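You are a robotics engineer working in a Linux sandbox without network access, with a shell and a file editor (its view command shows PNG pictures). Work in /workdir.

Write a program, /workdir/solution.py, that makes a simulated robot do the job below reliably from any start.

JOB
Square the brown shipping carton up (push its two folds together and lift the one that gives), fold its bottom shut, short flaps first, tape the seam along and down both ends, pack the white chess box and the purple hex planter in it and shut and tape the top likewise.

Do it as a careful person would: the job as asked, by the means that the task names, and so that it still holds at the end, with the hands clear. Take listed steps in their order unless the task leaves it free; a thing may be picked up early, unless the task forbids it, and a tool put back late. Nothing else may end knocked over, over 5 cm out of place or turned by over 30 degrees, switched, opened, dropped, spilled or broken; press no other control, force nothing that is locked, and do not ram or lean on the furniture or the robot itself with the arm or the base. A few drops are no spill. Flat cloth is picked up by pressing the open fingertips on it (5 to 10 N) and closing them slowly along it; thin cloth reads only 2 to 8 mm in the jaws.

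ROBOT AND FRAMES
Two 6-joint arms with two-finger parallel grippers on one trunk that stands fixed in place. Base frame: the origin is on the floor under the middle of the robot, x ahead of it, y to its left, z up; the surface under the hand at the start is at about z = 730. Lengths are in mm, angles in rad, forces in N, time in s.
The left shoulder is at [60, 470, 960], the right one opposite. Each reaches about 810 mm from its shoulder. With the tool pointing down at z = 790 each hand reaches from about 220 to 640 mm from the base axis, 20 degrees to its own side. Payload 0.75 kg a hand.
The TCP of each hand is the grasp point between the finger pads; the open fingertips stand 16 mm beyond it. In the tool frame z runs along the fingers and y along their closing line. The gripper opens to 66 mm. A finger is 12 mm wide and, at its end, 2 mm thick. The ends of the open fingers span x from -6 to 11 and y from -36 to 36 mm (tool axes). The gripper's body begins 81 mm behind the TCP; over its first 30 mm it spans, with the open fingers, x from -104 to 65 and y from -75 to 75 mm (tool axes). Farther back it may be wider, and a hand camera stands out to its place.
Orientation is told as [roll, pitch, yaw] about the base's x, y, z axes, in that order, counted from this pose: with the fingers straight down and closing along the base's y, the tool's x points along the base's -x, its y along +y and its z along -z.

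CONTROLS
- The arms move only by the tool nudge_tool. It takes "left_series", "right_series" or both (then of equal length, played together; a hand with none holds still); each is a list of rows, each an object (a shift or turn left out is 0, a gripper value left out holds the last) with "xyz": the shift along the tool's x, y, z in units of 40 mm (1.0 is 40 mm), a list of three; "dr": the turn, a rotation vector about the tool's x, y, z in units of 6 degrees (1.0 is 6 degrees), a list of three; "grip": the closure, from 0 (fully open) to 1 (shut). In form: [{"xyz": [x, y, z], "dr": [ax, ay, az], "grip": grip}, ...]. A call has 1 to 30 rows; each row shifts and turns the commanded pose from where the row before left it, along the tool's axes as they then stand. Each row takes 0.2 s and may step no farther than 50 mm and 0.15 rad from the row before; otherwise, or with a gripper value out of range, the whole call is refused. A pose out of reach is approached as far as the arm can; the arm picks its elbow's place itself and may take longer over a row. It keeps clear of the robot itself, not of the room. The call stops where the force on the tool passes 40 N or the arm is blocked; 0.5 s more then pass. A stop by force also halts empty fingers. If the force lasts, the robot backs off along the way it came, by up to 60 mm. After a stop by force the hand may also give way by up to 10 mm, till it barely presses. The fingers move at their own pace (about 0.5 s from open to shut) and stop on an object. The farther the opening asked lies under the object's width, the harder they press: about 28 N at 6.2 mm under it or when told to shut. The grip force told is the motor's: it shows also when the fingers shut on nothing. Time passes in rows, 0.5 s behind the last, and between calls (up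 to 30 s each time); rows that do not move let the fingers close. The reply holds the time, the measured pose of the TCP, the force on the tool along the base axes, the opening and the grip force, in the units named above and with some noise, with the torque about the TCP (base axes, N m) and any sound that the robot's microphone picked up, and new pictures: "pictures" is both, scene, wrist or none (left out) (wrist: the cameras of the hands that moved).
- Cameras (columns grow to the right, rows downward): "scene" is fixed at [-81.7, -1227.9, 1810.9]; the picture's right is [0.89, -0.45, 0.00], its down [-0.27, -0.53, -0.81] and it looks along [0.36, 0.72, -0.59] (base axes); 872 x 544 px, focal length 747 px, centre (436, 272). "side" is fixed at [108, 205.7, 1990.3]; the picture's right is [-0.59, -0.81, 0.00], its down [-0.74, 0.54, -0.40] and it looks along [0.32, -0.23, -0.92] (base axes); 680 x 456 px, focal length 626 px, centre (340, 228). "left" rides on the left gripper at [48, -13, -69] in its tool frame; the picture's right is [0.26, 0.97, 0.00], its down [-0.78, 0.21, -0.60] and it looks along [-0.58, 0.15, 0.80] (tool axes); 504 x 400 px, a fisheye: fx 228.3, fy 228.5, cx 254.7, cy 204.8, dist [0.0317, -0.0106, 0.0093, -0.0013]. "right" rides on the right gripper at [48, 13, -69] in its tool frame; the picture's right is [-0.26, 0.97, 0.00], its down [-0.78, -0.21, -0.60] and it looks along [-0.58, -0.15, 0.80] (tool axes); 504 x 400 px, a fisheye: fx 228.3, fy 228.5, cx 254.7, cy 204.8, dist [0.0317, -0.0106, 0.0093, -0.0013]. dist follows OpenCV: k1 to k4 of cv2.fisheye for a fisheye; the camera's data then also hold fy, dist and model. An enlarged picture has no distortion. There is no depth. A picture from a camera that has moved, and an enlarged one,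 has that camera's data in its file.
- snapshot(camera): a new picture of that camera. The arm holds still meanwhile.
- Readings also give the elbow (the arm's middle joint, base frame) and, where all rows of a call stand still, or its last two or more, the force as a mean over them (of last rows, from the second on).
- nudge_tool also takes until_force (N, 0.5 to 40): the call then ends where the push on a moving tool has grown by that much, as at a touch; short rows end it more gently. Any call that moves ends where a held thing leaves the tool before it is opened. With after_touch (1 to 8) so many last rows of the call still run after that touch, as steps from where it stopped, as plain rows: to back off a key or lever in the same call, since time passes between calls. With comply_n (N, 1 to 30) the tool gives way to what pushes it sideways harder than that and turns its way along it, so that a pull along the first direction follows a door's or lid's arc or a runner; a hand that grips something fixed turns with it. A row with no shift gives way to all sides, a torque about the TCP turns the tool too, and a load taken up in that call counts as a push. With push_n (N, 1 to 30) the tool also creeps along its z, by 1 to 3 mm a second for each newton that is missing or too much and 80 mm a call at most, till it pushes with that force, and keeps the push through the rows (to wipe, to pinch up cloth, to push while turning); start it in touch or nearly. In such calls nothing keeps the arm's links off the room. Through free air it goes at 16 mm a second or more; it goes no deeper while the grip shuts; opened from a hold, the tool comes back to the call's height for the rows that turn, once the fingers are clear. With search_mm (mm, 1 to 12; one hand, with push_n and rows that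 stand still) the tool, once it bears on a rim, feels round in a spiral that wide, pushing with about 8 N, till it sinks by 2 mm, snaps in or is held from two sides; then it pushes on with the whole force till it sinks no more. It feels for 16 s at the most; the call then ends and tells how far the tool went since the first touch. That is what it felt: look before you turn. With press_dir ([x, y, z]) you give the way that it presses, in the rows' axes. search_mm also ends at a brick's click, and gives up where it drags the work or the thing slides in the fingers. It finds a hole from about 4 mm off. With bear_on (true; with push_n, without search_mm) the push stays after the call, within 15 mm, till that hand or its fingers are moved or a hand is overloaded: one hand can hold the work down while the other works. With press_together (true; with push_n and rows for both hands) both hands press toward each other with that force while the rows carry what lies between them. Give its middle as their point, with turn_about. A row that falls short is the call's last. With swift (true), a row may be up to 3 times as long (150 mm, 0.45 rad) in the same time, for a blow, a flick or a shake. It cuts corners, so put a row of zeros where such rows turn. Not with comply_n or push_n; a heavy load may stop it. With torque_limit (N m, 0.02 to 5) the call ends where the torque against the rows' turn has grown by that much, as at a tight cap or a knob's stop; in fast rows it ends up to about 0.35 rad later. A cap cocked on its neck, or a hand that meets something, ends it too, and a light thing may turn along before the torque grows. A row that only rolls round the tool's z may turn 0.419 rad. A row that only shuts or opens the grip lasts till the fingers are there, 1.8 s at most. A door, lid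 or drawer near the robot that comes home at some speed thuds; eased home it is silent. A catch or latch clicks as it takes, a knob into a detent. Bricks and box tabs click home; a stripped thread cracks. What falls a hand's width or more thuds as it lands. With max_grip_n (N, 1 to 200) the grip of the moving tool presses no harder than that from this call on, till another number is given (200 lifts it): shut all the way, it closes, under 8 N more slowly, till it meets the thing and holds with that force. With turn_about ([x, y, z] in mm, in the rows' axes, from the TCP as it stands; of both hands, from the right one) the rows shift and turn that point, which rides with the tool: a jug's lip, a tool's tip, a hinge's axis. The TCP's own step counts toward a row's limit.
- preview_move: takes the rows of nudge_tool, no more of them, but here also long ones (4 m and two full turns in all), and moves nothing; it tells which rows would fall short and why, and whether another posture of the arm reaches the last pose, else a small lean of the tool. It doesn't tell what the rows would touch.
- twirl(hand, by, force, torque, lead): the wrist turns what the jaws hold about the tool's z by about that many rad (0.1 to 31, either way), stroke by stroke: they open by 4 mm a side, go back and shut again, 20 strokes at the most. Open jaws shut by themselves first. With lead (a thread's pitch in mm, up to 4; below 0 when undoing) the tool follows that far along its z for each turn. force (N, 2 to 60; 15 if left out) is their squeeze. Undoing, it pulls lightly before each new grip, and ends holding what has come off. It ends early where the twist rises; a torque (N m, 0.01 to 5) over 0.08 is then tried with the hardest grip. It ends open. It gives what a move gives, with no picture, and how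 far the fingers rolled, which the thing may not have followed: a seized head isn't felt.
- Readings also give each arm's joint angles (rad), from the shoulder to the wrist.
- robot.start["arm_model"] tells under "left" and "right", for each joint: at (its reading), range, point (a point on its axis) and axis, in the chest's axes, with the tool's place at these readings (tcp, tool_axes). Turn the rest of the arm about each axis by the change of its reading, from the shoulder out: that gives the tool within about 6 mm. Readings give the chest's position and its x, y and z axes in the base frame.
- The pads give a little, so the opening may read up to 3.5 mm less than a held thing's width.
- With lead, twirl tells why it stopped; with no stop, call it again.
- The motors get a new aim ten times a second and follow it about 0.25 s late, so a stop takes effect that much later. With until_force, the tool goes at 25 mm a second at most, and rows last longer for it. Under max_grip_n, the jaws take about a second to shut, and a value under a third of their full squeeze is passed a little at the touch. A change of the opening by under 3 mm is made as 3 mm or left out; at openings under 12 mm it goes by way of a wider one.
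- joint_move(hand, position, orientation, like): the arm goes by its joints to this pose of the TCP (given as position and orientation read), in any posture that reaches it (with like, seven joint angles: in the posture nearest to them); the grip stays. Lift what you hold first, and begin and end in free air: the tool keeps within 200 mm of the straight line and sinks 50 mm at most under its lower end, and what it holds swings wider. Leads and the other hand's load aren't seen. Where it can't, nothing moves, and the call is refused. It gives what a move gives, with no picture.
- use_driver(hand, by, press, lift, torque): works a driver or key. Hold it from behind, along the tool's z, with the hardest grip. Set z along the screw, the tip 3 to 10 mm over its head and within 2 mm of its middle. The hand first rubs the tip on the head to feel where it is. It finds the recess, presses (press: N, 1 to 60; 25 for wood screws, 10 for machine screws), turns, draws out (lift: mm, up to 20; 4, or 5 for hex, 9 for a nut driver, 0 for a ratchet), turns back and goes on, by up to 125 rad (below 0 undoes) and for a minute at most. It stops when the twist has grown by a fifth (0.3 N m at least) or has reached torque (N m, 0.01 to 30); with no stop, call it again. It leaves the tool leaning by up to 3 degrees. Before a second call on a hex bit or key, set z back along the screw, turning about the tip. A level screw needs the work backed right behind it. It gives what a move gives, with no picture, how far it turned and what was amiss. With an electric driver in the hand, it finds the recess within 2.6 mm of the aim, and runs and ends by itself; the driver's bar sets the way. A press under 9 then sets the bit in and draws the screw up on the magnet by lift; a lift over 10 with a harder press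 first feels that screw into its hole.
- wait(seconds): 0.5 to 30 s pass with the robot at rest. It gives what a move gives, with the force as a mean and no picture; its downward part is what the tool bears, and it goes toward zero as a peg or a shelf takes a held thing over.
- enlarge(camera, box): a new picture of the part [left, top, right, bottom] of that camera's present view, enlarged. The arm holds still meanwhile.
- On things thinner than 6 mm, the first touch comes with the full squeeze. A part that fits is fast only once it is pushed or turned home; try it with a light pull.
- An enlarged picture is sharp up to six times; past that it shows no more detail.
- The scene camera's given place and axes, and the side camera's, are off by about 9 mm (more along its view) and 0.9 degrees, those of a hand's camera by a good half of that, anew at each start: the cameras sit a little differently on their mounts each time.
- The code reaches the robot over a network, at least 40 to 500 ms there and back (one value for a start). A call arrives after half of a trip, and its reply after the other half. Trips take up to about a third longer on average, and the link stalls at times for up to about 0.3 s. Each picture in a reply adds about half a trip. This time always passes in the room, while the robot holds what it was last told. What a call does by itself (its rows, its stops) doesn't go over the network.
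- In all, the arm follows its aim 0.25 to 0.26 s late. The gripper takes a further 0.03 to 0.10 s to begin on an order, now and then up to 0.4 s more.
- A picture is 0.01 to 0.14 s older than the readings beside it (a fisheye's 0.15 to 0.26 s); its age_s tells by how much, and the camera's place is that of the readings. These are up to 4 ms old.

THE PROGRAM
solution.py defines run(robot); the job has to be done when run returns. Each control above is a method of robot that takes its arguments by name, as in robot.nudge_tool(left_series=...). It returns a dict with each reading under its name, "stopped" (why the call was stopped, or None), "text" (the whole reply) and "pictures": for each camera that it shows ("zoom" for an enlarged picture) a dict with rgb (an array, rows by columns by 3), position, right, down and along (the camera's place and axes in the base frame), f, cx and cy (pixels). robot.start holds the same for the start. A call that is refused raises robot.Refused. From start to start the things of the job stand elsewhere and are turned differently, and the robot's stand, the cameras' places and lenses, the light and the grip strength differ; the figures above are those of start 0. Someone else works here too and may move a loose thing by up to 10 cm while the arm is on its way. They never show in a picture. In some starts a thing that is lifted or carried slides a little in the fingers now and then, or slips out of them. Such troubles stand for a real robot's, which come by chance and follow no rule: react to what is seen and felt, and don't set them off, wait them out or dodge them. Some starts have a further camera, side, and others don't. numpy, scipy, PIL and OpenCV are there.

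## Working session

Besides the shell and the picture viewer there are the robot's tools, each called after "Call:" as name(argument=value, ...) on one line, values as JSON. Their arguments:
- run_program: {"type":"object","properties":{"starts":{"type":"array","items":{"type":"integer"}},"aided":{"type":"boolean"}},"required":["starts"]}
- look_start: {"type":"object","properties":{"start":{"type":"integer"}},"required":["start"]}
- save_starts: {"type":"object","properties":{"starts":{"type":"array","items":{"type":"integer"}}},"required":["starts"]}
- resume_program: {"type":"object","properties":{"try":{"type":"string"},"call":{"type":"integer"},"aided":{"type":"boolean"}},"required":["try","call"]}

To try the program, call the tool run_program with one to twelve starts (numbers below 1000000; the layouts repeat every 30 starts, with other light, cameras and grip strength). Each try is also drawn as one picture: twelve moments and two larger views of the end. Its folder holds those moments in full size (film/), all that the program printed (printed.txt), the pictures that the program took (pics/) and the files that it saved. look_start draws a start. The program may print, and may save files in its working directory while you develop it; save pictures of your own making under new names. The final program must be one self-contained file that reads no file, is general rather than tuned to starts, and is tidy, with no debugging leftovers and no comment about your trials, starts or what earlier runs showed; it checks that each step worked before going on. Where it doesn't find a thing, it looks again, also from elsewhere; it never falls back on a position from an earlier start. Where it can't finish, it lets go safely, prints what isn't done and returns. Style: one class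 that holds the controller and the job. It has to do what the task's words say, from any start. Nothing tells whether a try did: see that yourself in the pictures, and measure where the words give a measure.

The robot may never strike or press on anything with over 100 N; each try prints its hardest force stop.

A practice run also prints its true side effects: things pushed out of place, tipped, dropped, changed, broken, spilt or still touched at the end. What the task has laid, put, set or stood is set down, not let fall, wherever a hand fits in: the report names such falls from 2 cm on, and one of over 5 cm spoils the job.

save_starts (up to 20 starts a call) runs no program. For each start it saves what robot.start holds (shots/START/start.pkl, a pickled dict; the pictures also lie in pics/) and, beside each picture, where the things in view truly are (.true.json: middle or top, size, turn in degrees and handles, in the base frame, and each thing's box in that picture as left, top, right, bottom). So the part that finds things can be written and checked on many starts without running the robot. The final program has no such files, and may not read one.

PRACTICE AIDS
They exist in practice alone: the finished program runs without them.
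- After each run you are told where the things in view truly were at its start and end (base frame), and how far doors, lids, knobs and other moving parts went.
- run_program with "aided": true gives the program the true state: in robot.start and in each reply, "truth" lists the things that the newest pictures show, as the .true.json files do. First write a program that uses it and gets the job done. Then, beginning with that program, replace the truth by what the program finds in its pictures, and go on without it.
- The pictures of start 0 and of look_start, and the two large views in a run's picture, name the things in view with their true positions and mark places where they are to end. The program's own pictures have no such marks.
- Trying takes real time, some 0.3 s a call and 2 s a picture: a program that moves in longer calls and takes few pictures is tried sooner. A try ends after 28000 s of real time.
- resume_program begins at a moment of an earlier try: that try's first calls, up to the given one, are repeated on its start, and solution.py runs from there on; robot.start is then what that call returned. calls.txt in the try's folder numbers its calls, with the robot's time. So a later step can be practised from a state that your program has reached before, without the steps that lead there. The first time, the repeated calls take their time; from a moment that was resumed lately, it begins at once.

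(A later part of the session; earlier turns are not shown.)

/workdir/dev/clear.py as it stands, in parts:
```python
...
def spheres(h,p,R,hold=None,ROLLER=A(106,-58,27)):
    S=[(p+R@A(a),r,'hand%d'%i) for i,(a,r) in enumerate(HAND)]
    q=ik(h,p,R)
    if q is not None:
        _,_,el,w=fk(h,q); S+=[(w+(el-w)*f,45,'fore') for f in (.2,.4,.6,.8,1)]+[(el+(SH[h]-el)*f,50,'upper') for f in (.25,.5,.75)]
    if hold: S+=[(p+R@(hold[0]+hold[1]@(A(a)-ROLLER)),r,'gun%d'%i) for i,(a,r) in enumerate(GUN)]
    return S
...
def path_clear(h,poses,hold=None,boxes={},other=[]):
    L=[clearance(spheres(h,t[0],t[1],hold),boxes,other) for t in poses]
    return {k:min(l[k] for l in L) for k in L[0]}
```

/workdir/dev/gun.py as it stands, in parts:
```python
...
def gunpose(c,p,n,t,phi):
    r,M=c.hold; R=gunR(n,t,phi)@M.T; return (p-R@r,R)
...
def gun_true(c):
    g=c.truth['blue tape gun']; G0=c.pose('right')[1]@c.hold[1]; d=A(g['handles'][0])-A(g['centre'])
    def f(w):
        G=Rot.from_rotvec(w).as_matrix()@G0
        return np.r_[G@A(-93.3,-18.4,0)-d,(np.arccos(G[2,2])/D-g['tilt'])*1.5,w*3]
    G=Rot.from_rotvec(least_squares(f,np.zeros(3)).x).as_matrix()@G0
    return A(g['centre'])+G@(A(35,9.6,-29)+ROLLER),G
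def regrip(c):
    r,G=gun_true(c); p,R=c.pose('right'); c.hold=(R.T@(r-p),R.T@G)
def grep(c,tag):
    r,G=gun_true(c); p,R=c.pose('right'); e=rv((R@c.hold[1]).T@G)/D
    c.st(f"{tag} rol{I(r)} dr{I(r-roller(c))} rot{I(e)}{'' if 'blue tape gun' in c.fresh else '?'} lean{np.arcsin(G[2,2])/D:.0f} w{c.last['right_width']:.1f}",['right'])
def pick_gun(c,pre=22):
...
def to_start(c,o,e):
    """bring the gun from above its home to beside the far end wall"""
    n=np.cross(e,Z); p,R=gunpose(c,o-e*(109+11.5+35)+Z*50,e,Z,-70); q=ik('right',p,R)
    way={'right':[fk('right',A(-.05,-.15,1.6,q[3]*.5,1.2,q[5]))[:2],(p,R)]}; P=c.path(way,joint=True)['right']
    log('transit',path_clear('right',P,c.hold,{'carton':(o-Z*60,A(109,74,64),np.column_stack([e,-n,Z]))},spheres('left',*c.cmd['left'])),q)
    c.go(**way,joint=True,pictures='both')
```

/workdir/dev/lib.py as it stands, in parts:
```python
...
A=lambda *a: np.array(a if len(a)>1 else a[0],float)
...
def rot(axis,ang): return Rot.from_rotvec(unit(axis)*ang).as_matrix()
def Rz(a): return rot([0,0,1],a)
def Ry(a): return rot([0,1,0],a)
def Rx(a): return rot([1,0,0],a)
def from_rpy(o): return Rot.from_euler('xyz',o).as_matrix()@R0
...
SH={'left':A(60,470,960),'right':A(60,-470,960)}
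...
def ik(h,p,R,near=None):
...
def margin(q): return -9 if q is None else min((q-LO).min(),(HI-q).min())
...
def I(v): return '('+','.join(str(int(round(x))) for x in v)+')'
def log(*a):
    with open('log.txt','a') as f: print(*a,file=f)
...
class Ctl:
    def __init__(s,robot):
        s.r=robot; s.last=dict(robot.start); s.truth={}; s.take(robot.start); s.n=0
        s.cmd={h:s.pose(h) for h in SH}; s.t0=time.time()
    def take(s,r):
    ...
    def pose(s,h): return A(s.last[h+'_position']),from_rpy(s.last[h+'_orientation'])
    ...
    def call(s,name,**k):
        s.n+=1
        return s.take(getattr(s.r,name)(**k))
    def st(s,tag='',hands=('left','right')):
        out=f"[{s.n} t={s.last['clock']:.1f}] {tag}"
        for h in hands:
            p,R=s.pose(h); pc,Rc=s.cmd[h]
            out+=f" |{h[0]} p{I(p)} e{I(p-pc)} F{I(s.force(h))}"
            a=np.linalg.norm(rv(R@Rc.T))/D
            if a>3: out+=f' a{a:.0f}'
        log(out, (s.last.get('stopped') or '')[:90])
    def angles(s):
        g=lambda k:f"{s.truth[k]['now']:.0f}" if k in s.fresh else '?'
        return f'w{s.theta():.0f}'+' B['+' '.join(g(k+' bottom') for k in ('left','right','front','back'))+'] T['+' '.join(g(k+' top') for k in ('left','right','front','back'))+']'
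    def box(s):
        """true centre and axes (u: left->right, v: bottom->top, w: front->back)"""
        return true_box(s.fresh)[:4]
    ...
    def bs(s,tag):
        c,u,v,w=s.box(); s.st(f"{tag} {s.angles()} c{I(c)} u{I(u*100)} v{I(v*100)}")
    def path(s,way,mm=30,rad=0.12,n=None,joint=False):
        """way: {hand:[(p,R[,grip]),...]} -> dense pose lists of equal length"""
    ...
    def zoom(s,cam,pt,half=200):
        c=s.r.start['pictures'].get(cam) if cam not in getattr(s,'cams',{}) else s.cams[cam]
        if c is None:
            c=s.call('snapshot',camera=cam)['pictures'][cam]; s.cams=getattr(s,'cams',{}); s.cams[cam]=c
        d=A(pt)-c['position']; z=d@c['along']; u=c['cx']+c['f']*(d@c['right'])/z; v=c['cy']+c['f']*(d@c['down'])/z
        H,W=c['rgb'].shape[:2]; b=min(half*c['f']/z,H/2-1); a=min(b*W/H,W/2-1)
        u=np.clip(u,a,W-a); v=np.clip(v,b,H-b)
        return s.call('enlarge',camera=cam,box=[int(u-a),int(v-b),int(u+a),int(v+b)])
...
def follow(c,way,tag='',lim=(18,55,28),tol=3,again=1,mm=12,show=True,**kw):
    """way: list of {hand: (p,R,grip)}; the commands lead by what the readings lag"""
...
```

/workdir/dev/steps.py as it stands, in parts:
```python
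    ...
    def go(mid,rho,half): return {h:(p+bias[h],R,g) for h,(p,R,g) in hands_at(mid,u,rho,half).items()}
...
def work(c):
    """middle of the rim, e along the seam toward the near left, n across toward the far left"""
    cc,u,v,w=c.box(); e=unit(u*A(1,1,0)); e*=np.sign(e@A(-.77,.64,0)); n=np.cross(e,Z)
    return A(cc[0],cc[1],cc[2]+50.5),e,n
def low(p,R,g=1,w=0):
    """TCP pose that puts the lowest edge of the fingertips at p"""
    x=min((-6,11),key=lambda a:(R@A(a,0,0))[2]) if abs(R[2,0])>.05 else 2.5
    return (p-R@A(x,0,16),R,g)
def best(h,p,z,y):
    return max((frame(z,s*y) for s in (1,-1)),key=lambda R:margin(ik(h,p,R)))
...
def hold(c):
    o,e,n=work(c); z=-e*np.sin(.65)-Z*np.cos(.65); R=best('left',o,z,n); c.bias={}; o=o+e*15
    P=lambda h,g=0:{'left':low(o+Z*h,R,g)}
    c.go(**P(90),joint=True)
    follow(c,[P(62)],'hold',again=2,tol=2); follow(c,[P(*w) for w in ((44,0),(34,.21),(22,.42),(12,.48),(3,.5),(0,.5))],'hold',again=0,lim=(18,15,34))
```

View /workdir/view/a.png

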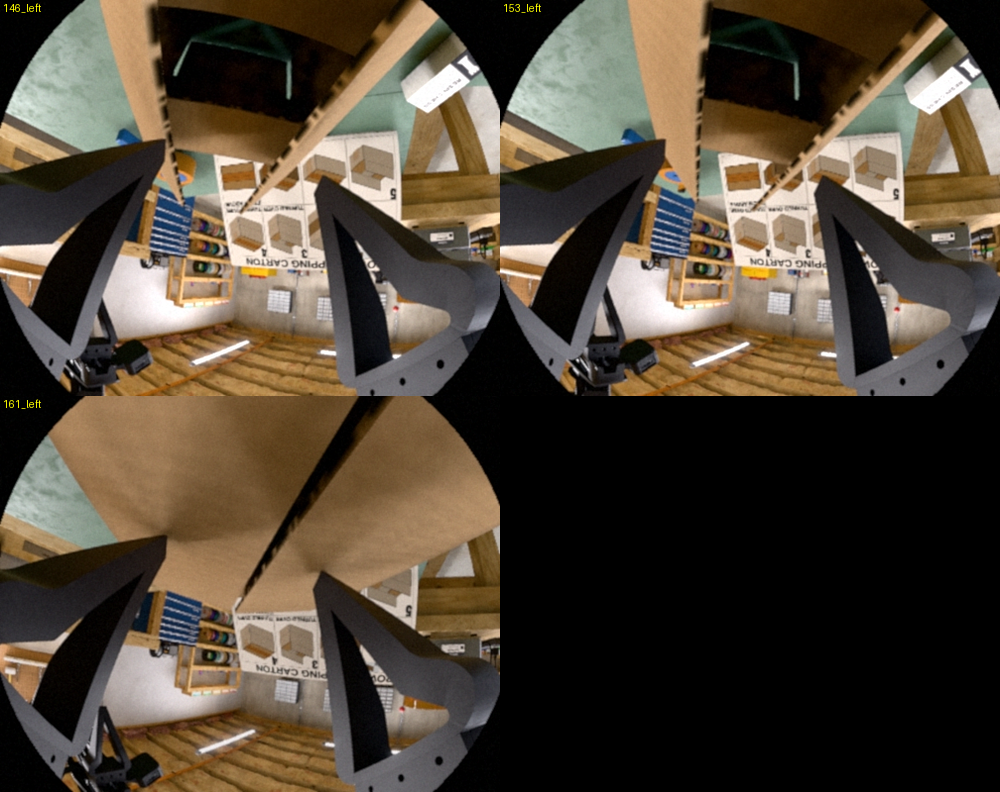

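```bash
cd /workdir
cat >> dev/gun.py <<'E'
def roll(c,pts,tag='roll',mm=8):
    """pts: (roller centre, into-surface normal, travel, phi, press)"""
    c.gb=getattr(c,'gb',np.zeros(3))
    for i,(p,n,t,phi,press) in enumerate(pts):
        T=gunpose(c,p+n*press+c.gb,n,t,phi)
        r=c.go(right=T,mm=mm,rad=.08); ro,G=gun_true(c); e=p-ro; gap=e@n
        c.gb=c.gb+.8*(e-n*gap)+n*(.8*gap if press==0 else max(0,gap-1.5)*.7)
        b=np.cross(n,t); ph=np.degrees(np.arctan2(G[:,0]@t,G[:,0]@n)); cc=c.box()[0]
        c.st(f"{tag}{i} gap{gap:.1f} along{-e@t:.0f} side{-e@b:.0f} phi{ph:.0f} ax({G[:,2]@n/D:.0f},{G[:,2]@t/D:.0f}){'' if 'blue tape gun' in c.fresh else '?'} w{c.last['right_width']:.1f} {c.angles()[:20]} c{I(cc[:2])}",['right'])
        x=[l for l in r['text'].split('\n') if 'sound' in l.lower() or 'hear' in l.lower()]
        if x: log(x)
        if r['stopped']: return False
    return True
E
cat > solution.py <<'E'
import sys; sys.path.insert(0,'/workdir/dev')
from steps import *
from gun import *
def run(robot):
    c=Ctl(robot); c.call('snapshot',camera='side')
    c.go(left=(c.cmd['left'][0]-Z*16,None),mm=6); c.bs('pressed')
    pick_gun(c); o,e,n=work(c)
    to_start(c,o,e); c.call('snapshot',camera='side'); grep(c,'start'); regrip(c); 
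    w=o-e*(109+11.5)
    roll(c,[(w-e*30+Z*40,e,Z,-70,0),(w-e*22,e,Z,-70,0),(w-e*15-Z*45,e,Z,-70,0),(w-e*8-Z*55,e,Z,-70,0)],mm=20)
    pickle.dump((c.hold,c.gb,c.cmd),open('/tmp/hold.pkl','wb'))
    c.zoom('scene',w,150); c.call('snapshot',camera='side')
    roll(c,[(w-Z*55,e,Z,-70,4),(w-Z*55,e,Z,-70,9)]+[(w+Z*h,e,Z,-70,9) for h in (-40,-25,-10)])
    c.zoom('scene',w,150); c.call('snapshot',camera='side')
E
```

```text
(no output)
```

Call:
resume_program(try="038_start2", call=127, aided=true)

```text
start 2: the program ran to its end; ended at 241 s after 27 calls; force stops 0; side effects: order carton back bottom is still touched; order carton front bottom is still touched; order gun is still touched; picture: runs/039_start2/film.png
truly, at the start (base frame, mm): brown shipping carton middle [385.0, -88.0, 732.0], turned -100.0 degrees; white chess box middle [536.0, 98.0, 749.0], turned -46.0 degrees; brown shipping carton inside top [341.0, -80.0, 803.0], turned -100.0 degrees; purple hex planter middle [477.0, 228.0, 751.0], turned -63.0 degrees; brown shipping carton back wall middle [361.0, -225.0, 741.0], turned to 178.0 degrees (shut 90.0, open 0.0); brown shipping carton back bottom flap middle [276.0, -211.0, 741.0], turned to 0.0 degrees (shut 90.0, open 0.0); brown shipping carton back top flap middle [447.0, -240.0, 741.0], turned to 0.0 degrees (shut 90.0, open 0.0); brown shipping carton right bottom flap middle [274.0, -246.0, 734.0], turned to -0.0 degrees (shut 90.0, open 0.0); brown shipping carton left wall middle [391.0, -53.0, 738.0], turned to 2.0 degrees (shut 90.0, open 0.0); brown shipping carton front bottom flap middle [300.0, -73.0, 732.0], turned to 0.0 degrees (shut 90.0, open 0.0); brown shipping carton front top flap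 middle [470.0, -102.0, 732.0], turned to 0.0 degrees (shut 90.0, open 0.0); brown shipping carton left bottom flap middle [310.0, -39.0, 738.0], turned to 0.0 degrees (shut 90.0, open 0.0); brown shipping carton left top flap middle [472.0, -67.0, 738.0], turned to 0.0 degrees (shut 90.0, open 0.0); carton leaflet middle [779.0, -173.0, 863.0], turned -94.0 degrees
truly, at the end (base frame, mm): brown shipping carton middle [409.0, -40.0, 851.0], turned 139.0 degrees; white chess box middle [541.0, 104.0, 749.0], turned -41.0 degrees; brown shipping carton inside top [362.0, -94.0, 896.0], turned 139.0 degrees; purple hex planter middle [477.0, 228.0, 751.0], turned -63.0 degrees; brown shipping carton back bottom flap middle [336.0, -119.0, 902.0], turned to 90.3 degrees (shut 90.0, open 0.0); brown shipping carton front bottom flap middle [386.0, -67.0, 903.0], turned to 88.2 degrees (shut 90.0, open 0.0); brown shipping carton right bottom flap middle [307.0, -46.0, 898.0], turned to 90.0 degrees (shut 90.0, open 0.0); blue tape gun middle [523.0, -231.0, 1010.0], turned 143.0 degrees; brown shipping carton left bottom flap middle [415.0, -139.0, 898.0], turned to 90.7 degrees (shut 90.0, open 0.0); brown shipping carton back wall middle [312.0, -146.0, 851.0], turned to 91.3 degrees (shut 90.0, open 0.0); brown shipping carton right wall middle [280.0, -22.0, 851.0], turned to 88.7 degrees (shut 90.0, open 0.0); brown shipping carton left wall middle [441.0, -163.0, 851.0], turned to 88.7 degrees (shut 90.0, open 0.0); brown shipping carton back top flap middle [313.0, -145.0, 765.0], turned to 1.8 degrees (shut 90.0, open 0.0); brown shipping carton front top flap middle [410.0, -39.0, 765.0], turned to -0.9 degrees (shut 90.0, open 0.0); brown shipping carton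 right top flap middle [281.0, -22.0, 769.0], turned to 0.0 degrees (shut 90.0, open 0.0); brown shipping carton left top flap middle [440.0, -163.0, 769.0], turned to 1.2 degrees (shut 90.0, open 0.0)
truly, parts that move: brown shipping carton back wall turns from 90 (shut) to 0 (open) degrees: 178 at the start, 91.3 to 178 on the way, 91.3 at the end; brown shipping carton back bottom flap turns from 90 (shut) to 0 (open) degrees: 0 at the start, 0 to 90.3 on the way, 90.3 at the end; brown shipping carton back top flap turns from 90 (shut) to 0 (open) degrees: 0 at the start, 0 to 2 on the way, 1.8 at the end; brown shipping carton right bottom flap turns from 90 (shut) to 0 (open) degrees: -0 at the start, -0 to 90 on the way, 90 at the end; brown shipping carton left wall turns from 90 (shut) to 0 (open) degrees: 2 at the start, 2 to 88.7 on the way, 88.7 at the end; brown shipping carton front bottom flap turns from 90 (shut) to 0 (open) degrees: 0 at the start, 0 to 88.2 on the way, 88.2 at the end; brown shipping carton front top flap turns from 90 (shut) to 0 (open) degrees: 0 at the start, -1 to 0 on the way, -0.9 at the end; brown shipping carton left bottom flap turns from 90 (shut) to 0 (open) degrees: 0 at the start, 0 to 90.7 on the way, 90.7 at the end
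```

```bash
cd /workdir; tools/lg | cut -c1-190; tools/mont.py L zoom -c 2 -w 600 -r 146 999
```

```text
/workdir/runs/039_start2
[129 198.6] pressed w89 B[91 90 88 90] T[1 0 -1 2] c(361,-92,851) u(-75,66,0) v(0,0,-100) |l p(343,-91,927) e(0,-1,10) F(-2,0,21) |r p(401,-327,1044) e(0,0,0) F(4,2,0)
pick q [-0.04  0.48  1.84 -0.13  0.45 -2.89] [-0.05  0.66  1.74 -0.15  0.37 -2.87]
[136 214.1] grip rol(748,-575,757) dr(10,-8,-2) rot(-1,0,2) lean90 w22.9 |r p(564,-503,757) e(0,4,4) F(-2,1,3)
[137 217.5] lifted rol(721,-578,791) dr(-7,-1,-99) rot(4,30,-2) lean62 w21.7 |r p(559,-498,879) e(-3,1,-12) F(13,-1,-8)
[138 220.1] high rol(673,-600,1009) dr(8,16,-97) rot(5,30,0) lean63 w21.7 |r p(510,-515,1084) e(-4,1,-19) F(0,0,-9)
hold [123.85  29.66 152.27] [-2.75 -0.03 -1.35]
transit {'table': (185, 'gun0'), 'platform': (137, 'upper'), 'leaflet': (20, 'gun2'), 'carton': (48, 'gun0'), 'arm': (141, 'gun1/hand0')} [ 0.17  0.42  0.95  0.7   1.45 -0.6 ]
[139 226.7] start rol(486,-186,964) dr(10,17,17) rot(-5,6,-3) lean-6 w21.7 |r p(556,-260,1119) e(0,-6,-5) F(-17,-3,-12)
[141 228.7] roll0 gap0.9 along-8 side-4 phi-68 ax(-0,1) w21.7 w89 B[91 90 88 90] T c(361,-93) |r p(551,-254,1094) e(5,-3,-9) F(16,4,1)
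[142 229.9] roll1 gap2.8 along-6 side-2 phi-68 ax(0,2) w21.7 w89 B[91 90 88 90] T c(361,-93) |r p(547,-248,1056) e(6,-5,-13) F(18,4,-1)
[143 231.3] roll2 gap1.1 along-0 side-1 phi-68 ax(0,2) w21.7 w89 B[91 90 88 90] T c(361,-93) |r p(540,-241,1017) e(5,-5,-12) F(16,4,-2)
[144 232.3] roll3 gap1.4 along-2 side-4 phi-69 ax(-2,2) w21.7 w89 B[91 90 88 90] T c(361,-93) |r p(535,-234,1007) e(5,-5,-12) F(17,4,-3)
[148 234.9] roll0 gap1.3 along-1 side3 phi-69 ax(0,2) w21.7 w89 B[91 90 88 90] T c(361,-93) |r p(530,-226,1009) e(8,-7,-11) F(17,2,-3)
[149 235.8] roll1 gap1.5 along1 side4 phi-70 ax(3,2) w21.7 w89 B[91 90 88 90] T c(361,-93) |r p(526,-228,1011) e(9,-10,-10) F(17,2,-4)
[150 237.1] roll2 gap0.4 along-7 side-11 phi-71 ax(-3,2) w22.0 w89 B[91 90 88 90] T c(361,-93) |r p(521,-230,1019) e(6,-10,-16) F(3,-1,-10)
[151 238.5] roll3 gap1.2 along8 side1 phi-71 ax(-1,1) w21.7 w89 B[91 90 88 90] T c(361,-93) |r p(526,-225,1050) e(5,-12,-6) F(-8,-5,-10)
[152 239.7] roll4 gap1.2 along1 side1 phi-71 ax(-1,1) w21.7 w89 B[91 90 88 90] T c(361,-93) |r p(526,-225,1058) e(6,-12,-8) F(-6,-5,-10)
/workdir/runs/039_start2 2 (1200, 374)
```

View /workdir/view/a.png

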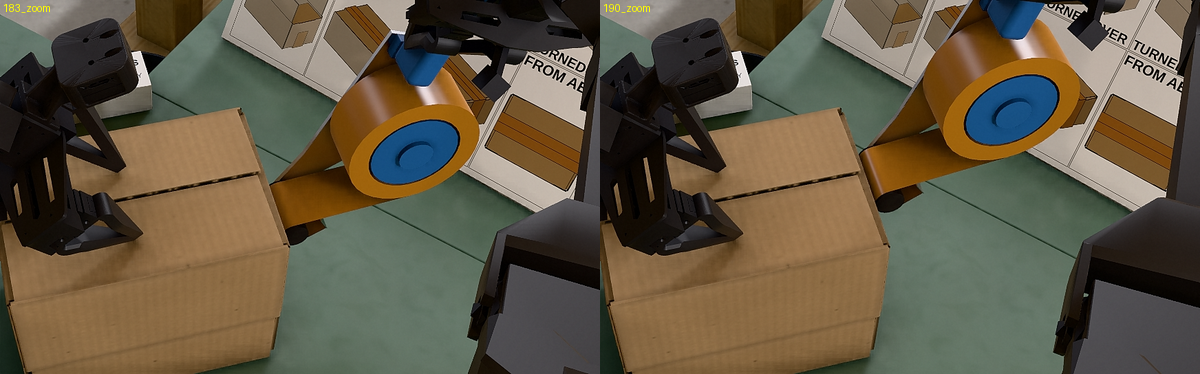

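```bash
cd /workdir; python3 - <<'E'
s=open('dev/lib.py').read()
s=s.replace("s.cmd={h:s.pose(h) for h in SH}; s.t0=time.time()","""s.cmd={h:s.pose(h) for h in SH}; s.t0=time.time(); s.states=[]
        if s.last['clock']>0:
            import glob
            L=[x for f in sorted(glob.glob('/workdir/runs/*/states.pkl'))[-14:] for x in pickle.load(open(f,'rb'))]
            d=lambda x:abs(x[0]-s.last['clock'])+sum(np.linalg.norm(x[1][h]-s.pose(h)[0]) for h in SH)
            if L and d(min(L,key=d))<4: x=min(L,key=d); s.__dict__.update(x[2]); log('state restored',round(d(x),1))
    def keep(s):
        import copy
        s.states.append((s.last['clock'],{h:s.pose(h)[0] for h in SH},copy.deepcopy({k:v for k,v in s.__dict__.items() if k in ('cmd','hold','gb','bias','home','mem')})))
        pickle.dump(s.states,open('states.pkl','wb'))""")
s=s.replace("""        s.n+=1
        return s.take""","""        s.n+=1; s.keep()
        return s.take""")
s=s.replace("""                break
        return r
    def zoom""","""                break
        s.keep()
        return r
    def zoom""")
open('dev/lib.py','w').write(s)
E
cat > solution.py <<'E'
import sys; sys.path.insert(0,'/workdir/dev')
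from steps import *
from gun import *
def run(robot):
    c=Ctl(robot); c.hold,c.gb,c.cmd=pickle.load(open('/tmp/hold.pkl','rb')); c.call('snapshot',camera='side')
    o,e,n=work(c); w=o-e*(109+11.5); top=o+Z*4
    roll(c,[(w-Z*55,e,Z,-70,4),(w-Z*55,e,Z,-70,12)]+[(w+Z*h,e,Z,-70,12) for h in (-40,-25,-10,0)])
    P=[]
    for a in (30,60,90):
        nn=e*np.cos(a*D)-Z*np.sin(a*D); tt=Z*np.cos(a*D)+e*np.sin(a*D); P.append((top-e*107-nn*11.5,nn,tt,-70+a,12))
    roll(c,P,'corner')
    roll(c,[(top+e*s+Z*11.5,-Z,e,phi,14) for s,phi in ((-95,15),(-80,8),(-65,0))],'top')
    c.zoom('scene',w,150); c.zoom('side',w,150); c.call('snapshot',camera='side')
E
```

```text
(no output)
```

Call:
resume_program(try="039_start2", call=144, aided=true)

```text
start 2: the program ran to its end; ended at 253 s after 18 calls; force stops 0; side effects: order carton back bottom is still touched; order carton front bottom is still touched; order gun is still touched; picture: runs/040_start2/film.png
truly, at the start (base frame, mm): brown shipping carton middle [385.0, -88.0, 732.0], turned -100.0 degrees; white chess box middle [536.0, 98.0, 749.0], turned -46.0 degrees; brown shipping carton inside top [341.0, -80.0, 803.0], turned -100.0 degrees; purple hex planter middle [477.0, 228.0, 751.0], turned -63.0 degrees; brown shipping carton back wall middle [361.0, -225.0, 741.0], turned to 178.0 degrees (shut 90.0, open 0.0); brown shipping carton back bottom flap middle [276.0, -211.0, 741.0], turned to 0.0 degrees (shut 90.0, open 0.0); brown shipping carton back top flap middle [447.0, -240.0, 741.0], turned to 0.0 degrees (shut 90.0, open 0.0); brown shipping carton right bottom flap middle [274.0, -246.0, 734.0], turned to -0.0 degrees (shut 90.0, open 0.0); brown shipping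 carton left wall middle [391.0, -53.0, 738.0], turned to 2.0 degrees (shut 90.0, open 0.0); brown shipping carton front bottom flap middle [300.0, -73.0, 732.0], turned to 0.0 degrees (shut 90.0, open 0.0); brown shipping carton front top flap middle [470.0, -102.0, 732.0], turned to 0.0 degrees (shut 90.0, open 0.0); brown shipping carton left bottom flap middle [310.0, -39.0, 738.0], turned to 0.0 degrees (shut 90.0, open 0.0); brown shipping carton left top flap middle [472.0, -67.0, 738.0], turned to 0.0 degrees (shut 90.0, open 0.0); carton leaflet middle [779.0, -173.0, 863.0], turned -94.0 degrees
truly, at the end (base frame, mm): brown shipping carton middle [402.0, -38.0, 851.0], turned 139.0 degrees; white chess box middle [541.0, 104.0, 749.0], turned -41.0 degrees; brown shipping carton inside top [355.0, -92.0, 896.0], turned 139.0 degrees; purple hex planter middle [477.0, 228.0, 751.0], turned -63.0 degrees; brown shipping carton back bottom flap middle [333.0, -121.0, 902.0], turned to 90.4 degrees (shut 90.0, open 0.0); brown shipping carton front bottom flap middle [378.0, -65.0, 903.0], turned to 89.0 degrees (shut 90.0, open 0.0); brown shipping carton right bottom flap middle [303.0, -45.0, 897.0], turned to 91.1 degrees (shut 90.0, open 0.0); brown shipping carton left bottom flap middle [408.0, -140.0, 897.0], turned to 91.7 degrees (shut 90.0, open 0.0); blue tape gun middle [399.0, -135.0, 1057.0], turned -130.0 degrees; brown shipping carton back wall middle [309.0, -147.0, 851.0], turned to 89.0 degrees (shut 90.0, open 0.0); brown shipping carton right wall middle [275.0, -22.0, 851.0], turned to 91.0 degrees (shut 90.0, open 0.0); brown shipping carton left wall middle [436.0, -164.0, 851.0], turned to 91.0 degrees (shut 90.0, open 0.0); brown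 shipping carton back top flap middle [311.0, -145.0, 765.0], turned to 4.3 degrees (shut 90.0, open 0.0); brown shipping carton right top flap middle [276.0, -22.0, 769.0], turned to 0.0 degrees (shut 90.0, open 0.0); brown shipping carton left top flap middle [435.0, -163.0, 769.0], turned to 1.2 degrees (shut 90.0, open 0.0); carton leaflet middle [779.0, -173.0, 863.0], turned -94.0 degrees
truly, parts that move: brown shipping carton back wall turns from 90 (shut) to 0 (open) degrees: 178 at the start, 89 to 178 on the way, 89 at the end; brown shipping carton back bottom flap turns from 90 (shut) to 0 (open) degrees: 0 at the start, 0 to 90.4 on the way, 90.4 at the end; brown shipping carton back top flap turns from 90 (shut) to 0 (open) degrees: 0 at the start, 0 to 4.3 on the way, 4.3 at the end; brown shipping carton right bottom flap turns from 90 (shut) to 0 (open) degrees: -0 at the start, -0 to 91.1 on the way, 91.1 at the end; brown shipping carton left wall turns from 90 (shut) to 0 (open) degrees: 2 at the start, 2 to 91 on the way, 91 at the end; brown shipping carton front bottom flap turns from 90 (shut) to 0 (open) degrees: 0 at the start, 0 to 89 on the way, 89 at the end; brown shipping carton front top flap turns from 90 (shut) to 0 (open) degrees: 0 at the start, 0 to 0 on the way, 0 at the end; brown shipping carton left bottom flap turns from 90 (shut) to 0 (open) degrees: 0 at the start, 0 to 91.7 on the way, 91.7 at the end
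```

```bash
cd /workdir; tools/lg | cut -c1-190; tools/mont.py L zoom -c 2 -w 600 -r 146 999
```

```text
/workdir/runs/040_start2
[146 234.0] roll0 gap0.6 along-0 side8 phi-69 ax(3,2) w21.7 w89 B[91 90 88 90] T c(361,-93) |r p(530,-226,1009) e(8,-7,-11) F(16,3,-4)
[147 235.2] roll1 gap1.6 along-0 side5 phi-70 ax(5,2) w21.7 w89 B[91 90 88 90] T c(361,-93) |r p(523,-230,1011) e(10,-12,-10) F(16,2,-3)
[148 236.4] roll2 gap1.0 along-8 side-16 phi-71 ax(-4,2) w22.0 w89 B[91 90 88 90] T c(361,-93) |r p(517,-232,1020) e(7,-11,-16) F(3,-2,-11)
[149 238.0] roll3 gap0.5 along12 side4 phi-71 ax(1,1) w22.0 w89 B[91 90 88 90] T c(361,-93) |r p(523,-225,1055) e(5,-14,-2) F(-12,-6,-10)
[150 239.0] roll4 gap0.3 along-2 side-7 phi-71 ax(-5,1) w22.0 w89 B[91 90 88 90] T c(361,-93) |r p(523,-225,1056) e(6,-12,-7) F(-6,-5,-10)
[151 240.2] roll5 gap-2.1 along6 side7 phi-71 ax(1,1) w22.0 w89 B[91 90 88 90] T c(361,-93) |r p(524,-221,1073) e(4,-12,-1) F(-12,-6,-7)
[152 241.2] corner0 gap-1.5 along-6 side3 phi-41 ax(-2,0) w22.0 w89 B[91 90 88 90] T c(361,-93) |r p(525,-222,1071) e(11,-10,-2) F(14,2,2)
['heard: rip']
[153 242.2] corner1 gap-6.7 along-13 side5 phi-11 ax(-0,2) w22.0 w89 B[91 90 88 90] T c(361,-93) |r p(524,-224,1070) e(12,-12,-8) F(18,2,1)
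[154 243.4] corner2 gap-8.4 along-9 side6 phi18 ax(-1,4) w22.0 w89 B[91 90 88 90] T c(361,-93) |r p(517,-223,1076) e(15,-14,-6) F(18,1,1)
['heard: rip']
[155 245.3] top0 gap-7.8 along-19 side-8 phi11 ax(-1,1) w22.3 w89 B[91 90 88 90] T c(361,-93) |r p(494,-215,1088) e(20,-24,0) F(17,-2,5) a3
[156 247.6] top1 gap-7.0 along-33 side-6 phi-1 ax(-2,2) w23.6 w89 B[91 90 88 90] T c(360,-92) |r p(470,-185,1101) e(31,-33,5) F(16,-3,5) a5
[157 250.7] top2 gap0.3 along57 side-24 phi1 ax(-9,2) w21.7 w91 B[92 91 89 90] T c(356,-93) |r p(403,-113,1111) e(10,-8,8) F(0,-6,0)
/workdir/runs/040_start2 2 (1200, 402)
```

View /workdir/view/a.png

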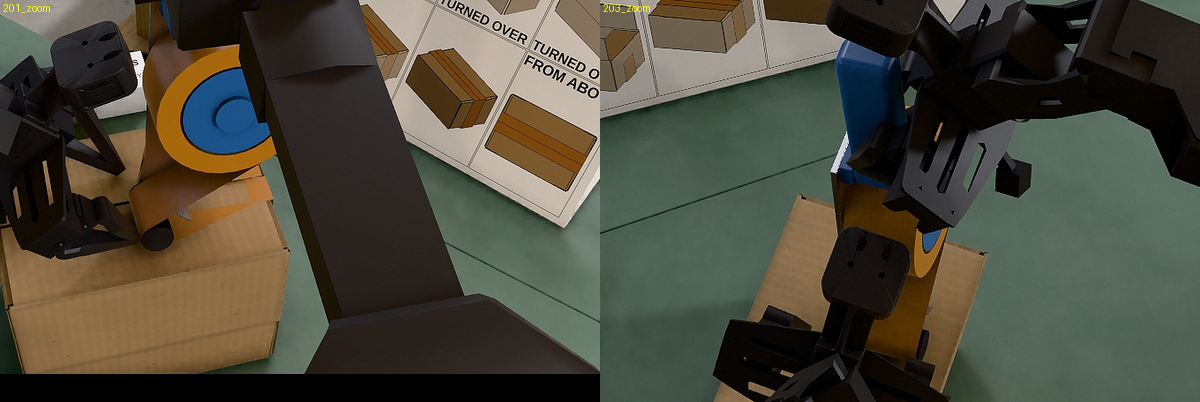

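```bash
cd /workdir
cat > /tmp/t.py <<'E'
import sys; sys.path.insert(0,'/workdir/dev')
from steps import *
from gun import *
class C: pass
c=C(); c.hold=pickle.load(open('/tmp/hold.pkl','rb'))[0]
o=A(356,-93,901.5); e=Rz(139*D)@X; n=np.cross(e,Z); top=o+Z*4
G=[gunpose(c,top+e*s+Z*11.5,-Z,e,phi) for s,phi in ((-10,-5),(30,-22),(70,-40),(107,-55))]+[gunpose(c,top+e*120.5-Z*h,-e,-Z,phi) for h,phi in ((0,35),(55,35),(55,60))]
for g in G: print(ik('right',*g),path_clear('right',[g],c.hold))
for az in (-70,-90,-110,-130):
  for tl in (35,50,60):
    for s in (-40,0,40):
      z=Rz(az*D)@X*np.sin(tl*D)-Z*np.cos(tl*D); p=top+n*54+e*s; R=best('left',p,z,np.cross(Z,z)); L=low(p,R)
      print(az,tl,s,round(margin(ik('left',*L[:2])),2),path_clear('right',G,c.hold,{},spheres('left',*L[:2]))['arm'])
E
python3 /tmp/t.py
```

```text
[ 0.9   0.06  1.46 -0.15  1.07  0.06] {'table': (170, 'gun0'), 'platform': (149, 'upper'), 'leaflet': (159, 'gun2')}
[ 1.26  0.17  1.37 -0.59  1.24  0.39] {'table': (170, 'gun0'), 'platform': (141, 'gun1'), 'leaflet': (216, 'gun2')}
[ 1.53  0.44  1.14 -0.89  1.51  0.5 ] {'table': (170, 'gun0'), 'platform': (116, 'gun1'), 'leaflet': (274, 'gun2')}
[ 1.68  0.78  0.77 -1.09  1.75  0.4 ] {'table': (170, 'gun0'), 'platform': (95, 'gun1'), 'leaflet': (314, 'gun0')}
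[ 1.69  0.84  0.69 -1.09  1.77  0.39] {'table': (158, 'gun0'), 'platform': (80, 'gun1'), 'leaflet': (324, 'gun0')}
[ 1.69  0.85  0.85 -1.07  1.69  0.54] {'table': (104, 'gun0'), 'platform': (51, 'gun1'), 'leaflet': (324, 'gun0')}
[ 1.52  0.44  1.25 -0.77  1.35  0.65] {'table': (104, 'gun0'), 'platform': (51, 'gun1'), 'leaflet': (294, 'gun2')}
-70 35 -40 0.46 (-32, 'gun2/hand4')
-70 35 0 0.62 (-33, 'gun2/hand4')
-70 35 40 0.75 (-40, 'gun2/hand4')
-70 50 -40 0.59 (-18, 'gun4/hand4')
-70 50 0 0.71 (-31, 'gun2/hand4')
-70 50 40 0.82 (-39, 'gun2/hand4')
-70 60 -40 0.61 (-12, 'gun4/hand4')
-70 60 0 0.72 (-33, 'gun2/hand4')
-70 60 40 0.82 (-29, 'gun2/hand3')
-90 35 -40 0.37 (-33, 'gun2/hand7')
-90 35 0 0.55 (-35, 'gun2/hand7')
-90 35 40 0.69 (-35, 'gun2/hand7')
-90 50 -40 0.49 (-4, 'gun2/hand7')
-90 50 0 0.63 (-11, 'gun2/hand7')
-90 50 40 0.75 (-7, 'gun2/hand4')
-90 60 -40 0.51 (8, 'gun2/hand7')
-90 60 0 0.63 (3, 'gun2/hand4')
-90 60 40 0.74 (2, 'gun2/hand4')
-110 35 -40 -9 (-33, 'gun2/hand7')
-110 35 0 0.42 (-37, 'gun2/hand7')
-110 35 40 0.59 (-36, 'gun2/hand7')
-110 50 -40 0.27 (2, 'gun2/hand7')
-110 50 0 0.47 (-5, 'gun2/hand7')
-110 50 40 0.61 (2, 'gun2/hand7')
-110 60 -40 0.3 (22, 'gun0/hand0')
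-110 60 0 0.46 (17, 'gun0/hand0')
-110 60 40 0.59 (17, 'gun0/hand0')
-130 35 -40 -9 (-33, 'gun2/hand7')
-130 35 0 -9 (-38, 'gun2/hand7')
-130 35 40 0.42 (-35, 'gun2/hand7')
-130 50 -40 -9 (1, 'gun2/hand7')
-130 50 0 0.17 (-2, 'gun2/hand7')
-130 50 40 0.41 (0, 'gun2/hand7')
-130 60 -40 -9 (23, 'gun3/hand0')
-130 60 0 0.16 (17, 'gun0/hand0')
-130 60 40 0.38 (17, 'gun0/hand0')
```

```bash
cd /workdir; cat > solution.py <<'E'
import sys; sys.path.insert(0,'/workdir/dev')
from steps import *
from gun import *
def run(robot):
    c=Ctl(robot); c.call('snapshot',camera='side')
    o,e,n=work(c); top=o+Z*4
    p,R=c.cmd['left']; c.go(left=(p+Z*45+e*10,None),mm=10); c.bs('left up'); c.go(left=(p+Z*60+e*110+n*30,None)); c.call('snapshot',camera='left'); c.call('snapshot',camera='side'); c.bs('away')
    z=Rz(-110*D)@X*np.sin(58*D)-Z*np.cos(58*D); p=top+n*45+e*10; R=best('left',p,z,np.cross(Z,z)); c.bias={}
    c.go(left=low(p+Z*50+n*60+e*60,R),joint=True); follow(c,[{'left':low(p+Z*20,R)}],'side',again=1); c.go(left=(c.cmd['left'][0]-Z*42,None),mm=10); c.bs('side hold')
    c.gb=c.gb*0; regrip(c); c.gb=c.cmd['right'][0]-c.pose('right')[0]; c.gb[2]=0
    roll(c,[(top+e*s+Z*11.5,-Z,e,phi,8) for s,phi in ((20,-15),(50,-30),(80,-45),(107,-55))],'top')
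    c.zoom('side',o,150); c.call('snapshot',camera='side')
    P=[]
    for a in (45,90):
        nn=-Z*np.cos(a*D)-e*np.sin(a*D); tt=e*np.cos(a*D)-Z*np.sin(a*D); P.append((top+e*108-nn*12.5,nn,tt,-55+a,5))
    roll(c,P,'corner'); w=top+e*121.5
    roll(c,[(w-Z*h,-e,-Z,35,10) for h in (20,40,60)],'end')
    c.zoom('scene',w,150); c.call('snapshot',camera='side')
    roll(c,[(w-Z*60,-e,-Z,phi,10) for phi in (43,50,57,64)],'cut')
    c.zoom('scene',w,150); c.call('snapshot',camera='side')
    roll(c,[(w-Z*60+e*30,-e,-Z,60,0),(w+Z*50+e*40,-e,-Z,45,0)],'away')
    c.zoom('scene',o,170); c.zoom('side',o,170)
E
```

```text
(no output)
```

Call:
resume_program(try="040_start2", call=157, aided=true)

```text
start 2: the program ran to its end; ended at 301 s after 34 calls; force stops 0; side effects: order gun is still touched; picture: runs/041_start2/film.png
truly, at the start (base frame, mm): brown shipping carton middle [385.0, -88.0, 732.0], turned -100.0 degrees; white chess box middle [536.0, 98.0, 749.0], turned -46.0 degrees; brown shipping carton inside top [341.0, -80.0, 803.0], turned -100.0 degrees; purple hex planter middle [477.0, 228.0, 751.0], turned -63.0 degrees; brown shipping carton back wall middle [361.0, -225.0, 741.0], turned to 178.0 degrees (shut 90.0, open 0.0); brown shipping carton back bottom flap middle [276.0, -211.0, 741.0], turned to 0.0 degrees (shut 90.0, open 0.0); brown shipping carton back top flap middle [447.0, -240.0, 741.0], turned to 0.0 degrees (shut 90.0, open 0.0); brown shipping carton right bottom flap middle [274.0, -246.0, 734.0], turned to -0.0 degrees (shut 90.0, open 0.0); brown shipping carton left wall middle [391.0, -53.0, 738.0], turned to 2.0 degrees (shut 90.0, open 0.0); brown shipping carton front bottom flap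 middle [300.0, -73.0, 732.0], turned to 0.0 degrees (shut 90.0, open 0.0); brown shipping carton front top flap middle [470.0, -102.0, 732.0], turned to 0.0 degrees (shut 90.0, open 0.0); brown shipping carton left bottom flap middle [310.0, -39.0, 738.0], turned to 0.0 degrees (shut 90.0, open 0.0); brown shipping carton left top flap middle [472.0, -67.0, 738.0], turned to 0.0 degrees (shut 90.0, open 0.0); carton leaflet middle [779.0, -173.0, 863.0], turned -94.0 degrees
truly, at the end (base frame, mm): brown shipping carton middle [401.0, -98.0, 851.0], turned 140.0 degrees; white chess box middle [541.0, 104.0, 749.0], turned -41.0 degrees; brown shipping carton inside top [354.0, -153.0, 896.0], turned 140.0 degrees; purple hex planter middle [477.0, 228.0, 751.0], turned -63.0 degrees; blue tape gun middle [322.0, 61.0, 1052.0], turned -94.0 degrees; brown shipping carton front bottom flap middle [383.0, -120.0, 924.0], turned to 52.2 degrees (shut 90.0, open 0.0); brown shipping carton right bottom flap middle [297.0, -106.0, 898.0], turned to 90.1 degrees (shut 90.0, open 0.0); brown shipping carton right wall middle [270.0, -82.0, 851.0], turned to 87.2 degrees (shut 90.0, open 0.0); brown shipping carton front top flap middle [401.0, -98.0, 765.0], turned to -0.7 degrees (shut 90.0, open 0.0); brown shipping carton right top flap middle [270.0, -82.0, 769.0], turned to 0.0 degrees (shut 90.0, open 0.0); brown shipping carton back bottom flap middle [321.0, -182.0, 924.0], turned to 53.2 degrees (shut 90.0, open 0.0); brown shipping carton left bottom flap middle [407.0, -196.0, 898.0], turned to 90.9 degrees (shut 90.0, open 0.0); brown shipping carton back wall middle [303.0, -203.0, 851.0], turned to 92.8 degrees (shut 90.0, open 0.0); brown shipping carton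 left wall middle [433.0, -220.0, 851.0], turned to 87.2 degrees (shut 90.0, open 0.0); brown shipping carton back top flap middle [304.0, -203.0, 765.0], turned to 1.6 degrees (shut 90.0, open 0.0); brown shipping carton left top flap middle [433.0, -220.0, 769.0], turned to 1.2 degrees (shut 90.0, open 0.0)
truly, parts that move: brown shipping carton back wall turns from 90 (shut) to 0 (open) degrees: 178 at the start, 88.8 to 178 on the way, 92.8 at the end; brown shipping carton back bottom flap turns from 90 (shut) to 0 (open) degrees: 0 at the start, 0 to 90.4 on the way, 53.2 at the end; brown shipping carton back top flap turns from 90 (shut) to 0 (open) degrees: 0 at the start, 0 to 9.3 on the way, 1.6 at the end; brown shipping carton right bottom flap turns from 90 (shut) to 0 (open) degrees: -0 at the start, -0 to 91.1 on the way, 90.1 at the end; brown shipping carton left wall turns from 90 (shut) to 0 (open) degrees: 2 at the start, 2 to 91.2 on the way, 87.2 at the end; brown shipping carton front bottom flap turns from 90 (shut) to 0 (open) degrees: 0 at the start, 0 to 89 on the way, 52.2 at the end; brown shipping carton front top flap turns from 90 (shut) to 0 (open) degrees: 0 at the start, -13.5 to 1.6 on the way, -0.7 at the end; brown shipping carton left bottom flap turns from 90 (shut) to 0 (open) degrees: 0 at the start, 0 to 91.7 on the way, 90.9 at the end
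```

```bash
cd /workdir; tools/lg | cut -c1-175; tools/mont.py L zoom left -c 2 -w 600 -r 200 999
```

```text
/workdir/runs/041_start2
state restored 0.5
[159 252.9] left up w91 B[92 91 84 90] T[1 0 ? 0] c(358,-88,851) u(-75,66,0) v(0,0,-100) |l p(338,-76,928) e(3,8,-33) F(3,-7,0) a4 |r p(397,-108,1110) e(4,-4,8) F(-1,-4,1)
[160 254.6] away w91 B[91 91 52 90] T[1 0 2 0] c(358,-87,851) u(-75,66,0) v(0,0,-100) |l p(285,11,949) e(5,5,-28) F(4,-11,0) a4 |r p(396,-108,1110) e(4,-4,8) F(-1,-3,1)
[165 263.7] side0 err11 w0/20 w87 B[91 90 50 89] T[1 0 -4 3] c(359,-130,851) u(-75,66,0) v(0,0,-100) |l p(384,-43,934) e(11,17,-19) F(-8,14,5) a4 |r p(395,-108,1108) e(3,-4,6)
[166 265.5] side hold w87 B[91 90 48 86] T[1 0 -11 7] c(355,-142,851) u(-75,66,0) v(0,0,-100) |l p(382,-52,931) e(9,8,20) F(-2,9,25) |r p(396,-108,1107) e(3,-4,5) F(-1,-2,1)
[167 268.3] top0 gap1.3 along-3 side-60 phi-16 ax(-18,7) w21.7 w87 B[91 90 52 90] T c(354,-143) |r p(334,-61,1110) e(4,-1,2) F(5,7,5)
[168 271.8] top1 gap15.5 along13 side-64 phi-32 ax(-29,18) w21.7 w87 B[91 90 53 79] T c(354,-144) |r p(303,28,1092) e(3,-4,-5) F(-2,-13,-5)
[169 275.0] top2 gap-1.6 along15 side-18 phi-46 ax(-26,26) w22.0 w87 B[91 90 53 53] T c(354,-144) |r p(291,111,1054) e(7,-2,-10) F(-2,-21,-7)
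[170 277.2] top3 gap-9.9 along4 side6 phi-58 ax(-21,28) w21.7 w87 B[91 90 53 53] T c(354,-144) |r p(268,152,1030) e(5,1,-12) F(-1,-24,-6)
[174 279.6] corner0 gap-8.7 along3 side3 phi-14 ax(-34,5) w21.7 w87 B[91 90 53 53] T c(354,-144) |r p(262,152,1027) e(5,2,-16) F(0,12,-2)
[175 280.6] corner1 gap-6.7 along5 side-2 phi31 ax(-29,-21) w21.7 w87 B[91 90 53 53] T c(354,-144) |r p(261,151,1020) e(6,2,-20) F(1,19,-3)
[176 282.1] end0 gap-8.5 along3 side-2 phi31 ax(-28,-21) w21.7 w87 B[91 90 53 53] T c(354,-144) |r p(260,151,1004) e(1,3,-20) F(1,21,-4)
[177 283.5] end1 gap-6.9 along-10 side-0 phi32 ax(-28,-21) w21.7 w87 B[91 90 53 53] T c(354,-144) |r p(260,152,998) e(0,3,-8) F(0,7,0)
[178 285.1] end2 gap-4.7 along-6 side-5 phi33 ax(-29,-21) w21.7 w87 B[91 90 53 53] T c(354,-144) |r p(260,151,974) e(0,2,-4) F(0,2,0)
[182 288.0] cut0 gap-0.2 along10 side-8 phi38 ax(-26,-24) w21.7 w87 B[91 90 53 53] T c(354,-144) |r p(264,145,967) e(-14,8,-25) F(-3,26,-7)
[183 289.6] cut1 gap17.9 along4 side-9 phi47 ax(-23,-28) w22.0 w87 B[91 90 53 53] T c(354,-144) |r p(266,144,985) e(-31,14,-28) F(-5,24,-9) a3
[184 291.4] cut2 gap63.4 along20 side8 phi72 ax(-17,-29) w25.7 w87 B[91 90 52 53] T c(352,-151) |r p(278,138,1000) e(-49,26,-26) F(-6,22,-7) a5
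[185 294.0] cut3 gap58.2 along-13 side1 phi88 ax(-14,-33) w28.2 w87 B[91 90 52 53] T c(352,-151) |r p(316,101,1030) e(-57,37,-21) F(-6,28,-5) a6
[188 296.3] away0 gap-11.3 along-26 side-5 phi86 ax(-20,-34) w27.6 w87 B[91 90 52 53] T c(352,-151) |r p(344,83,1038) e(-18,11,2) F(-6,0,1)
[189 299.5] away1 gap-57.3 along29 side16 phi58 ax(-23,-25) w24.8 w87 B[91 90 52 53] T c(352,-151) |r p(318,118,1092) e(2,0,-10) F(-3,-22,-10)
/workdir/runs/041_start2 6 (1200, 1428)
```

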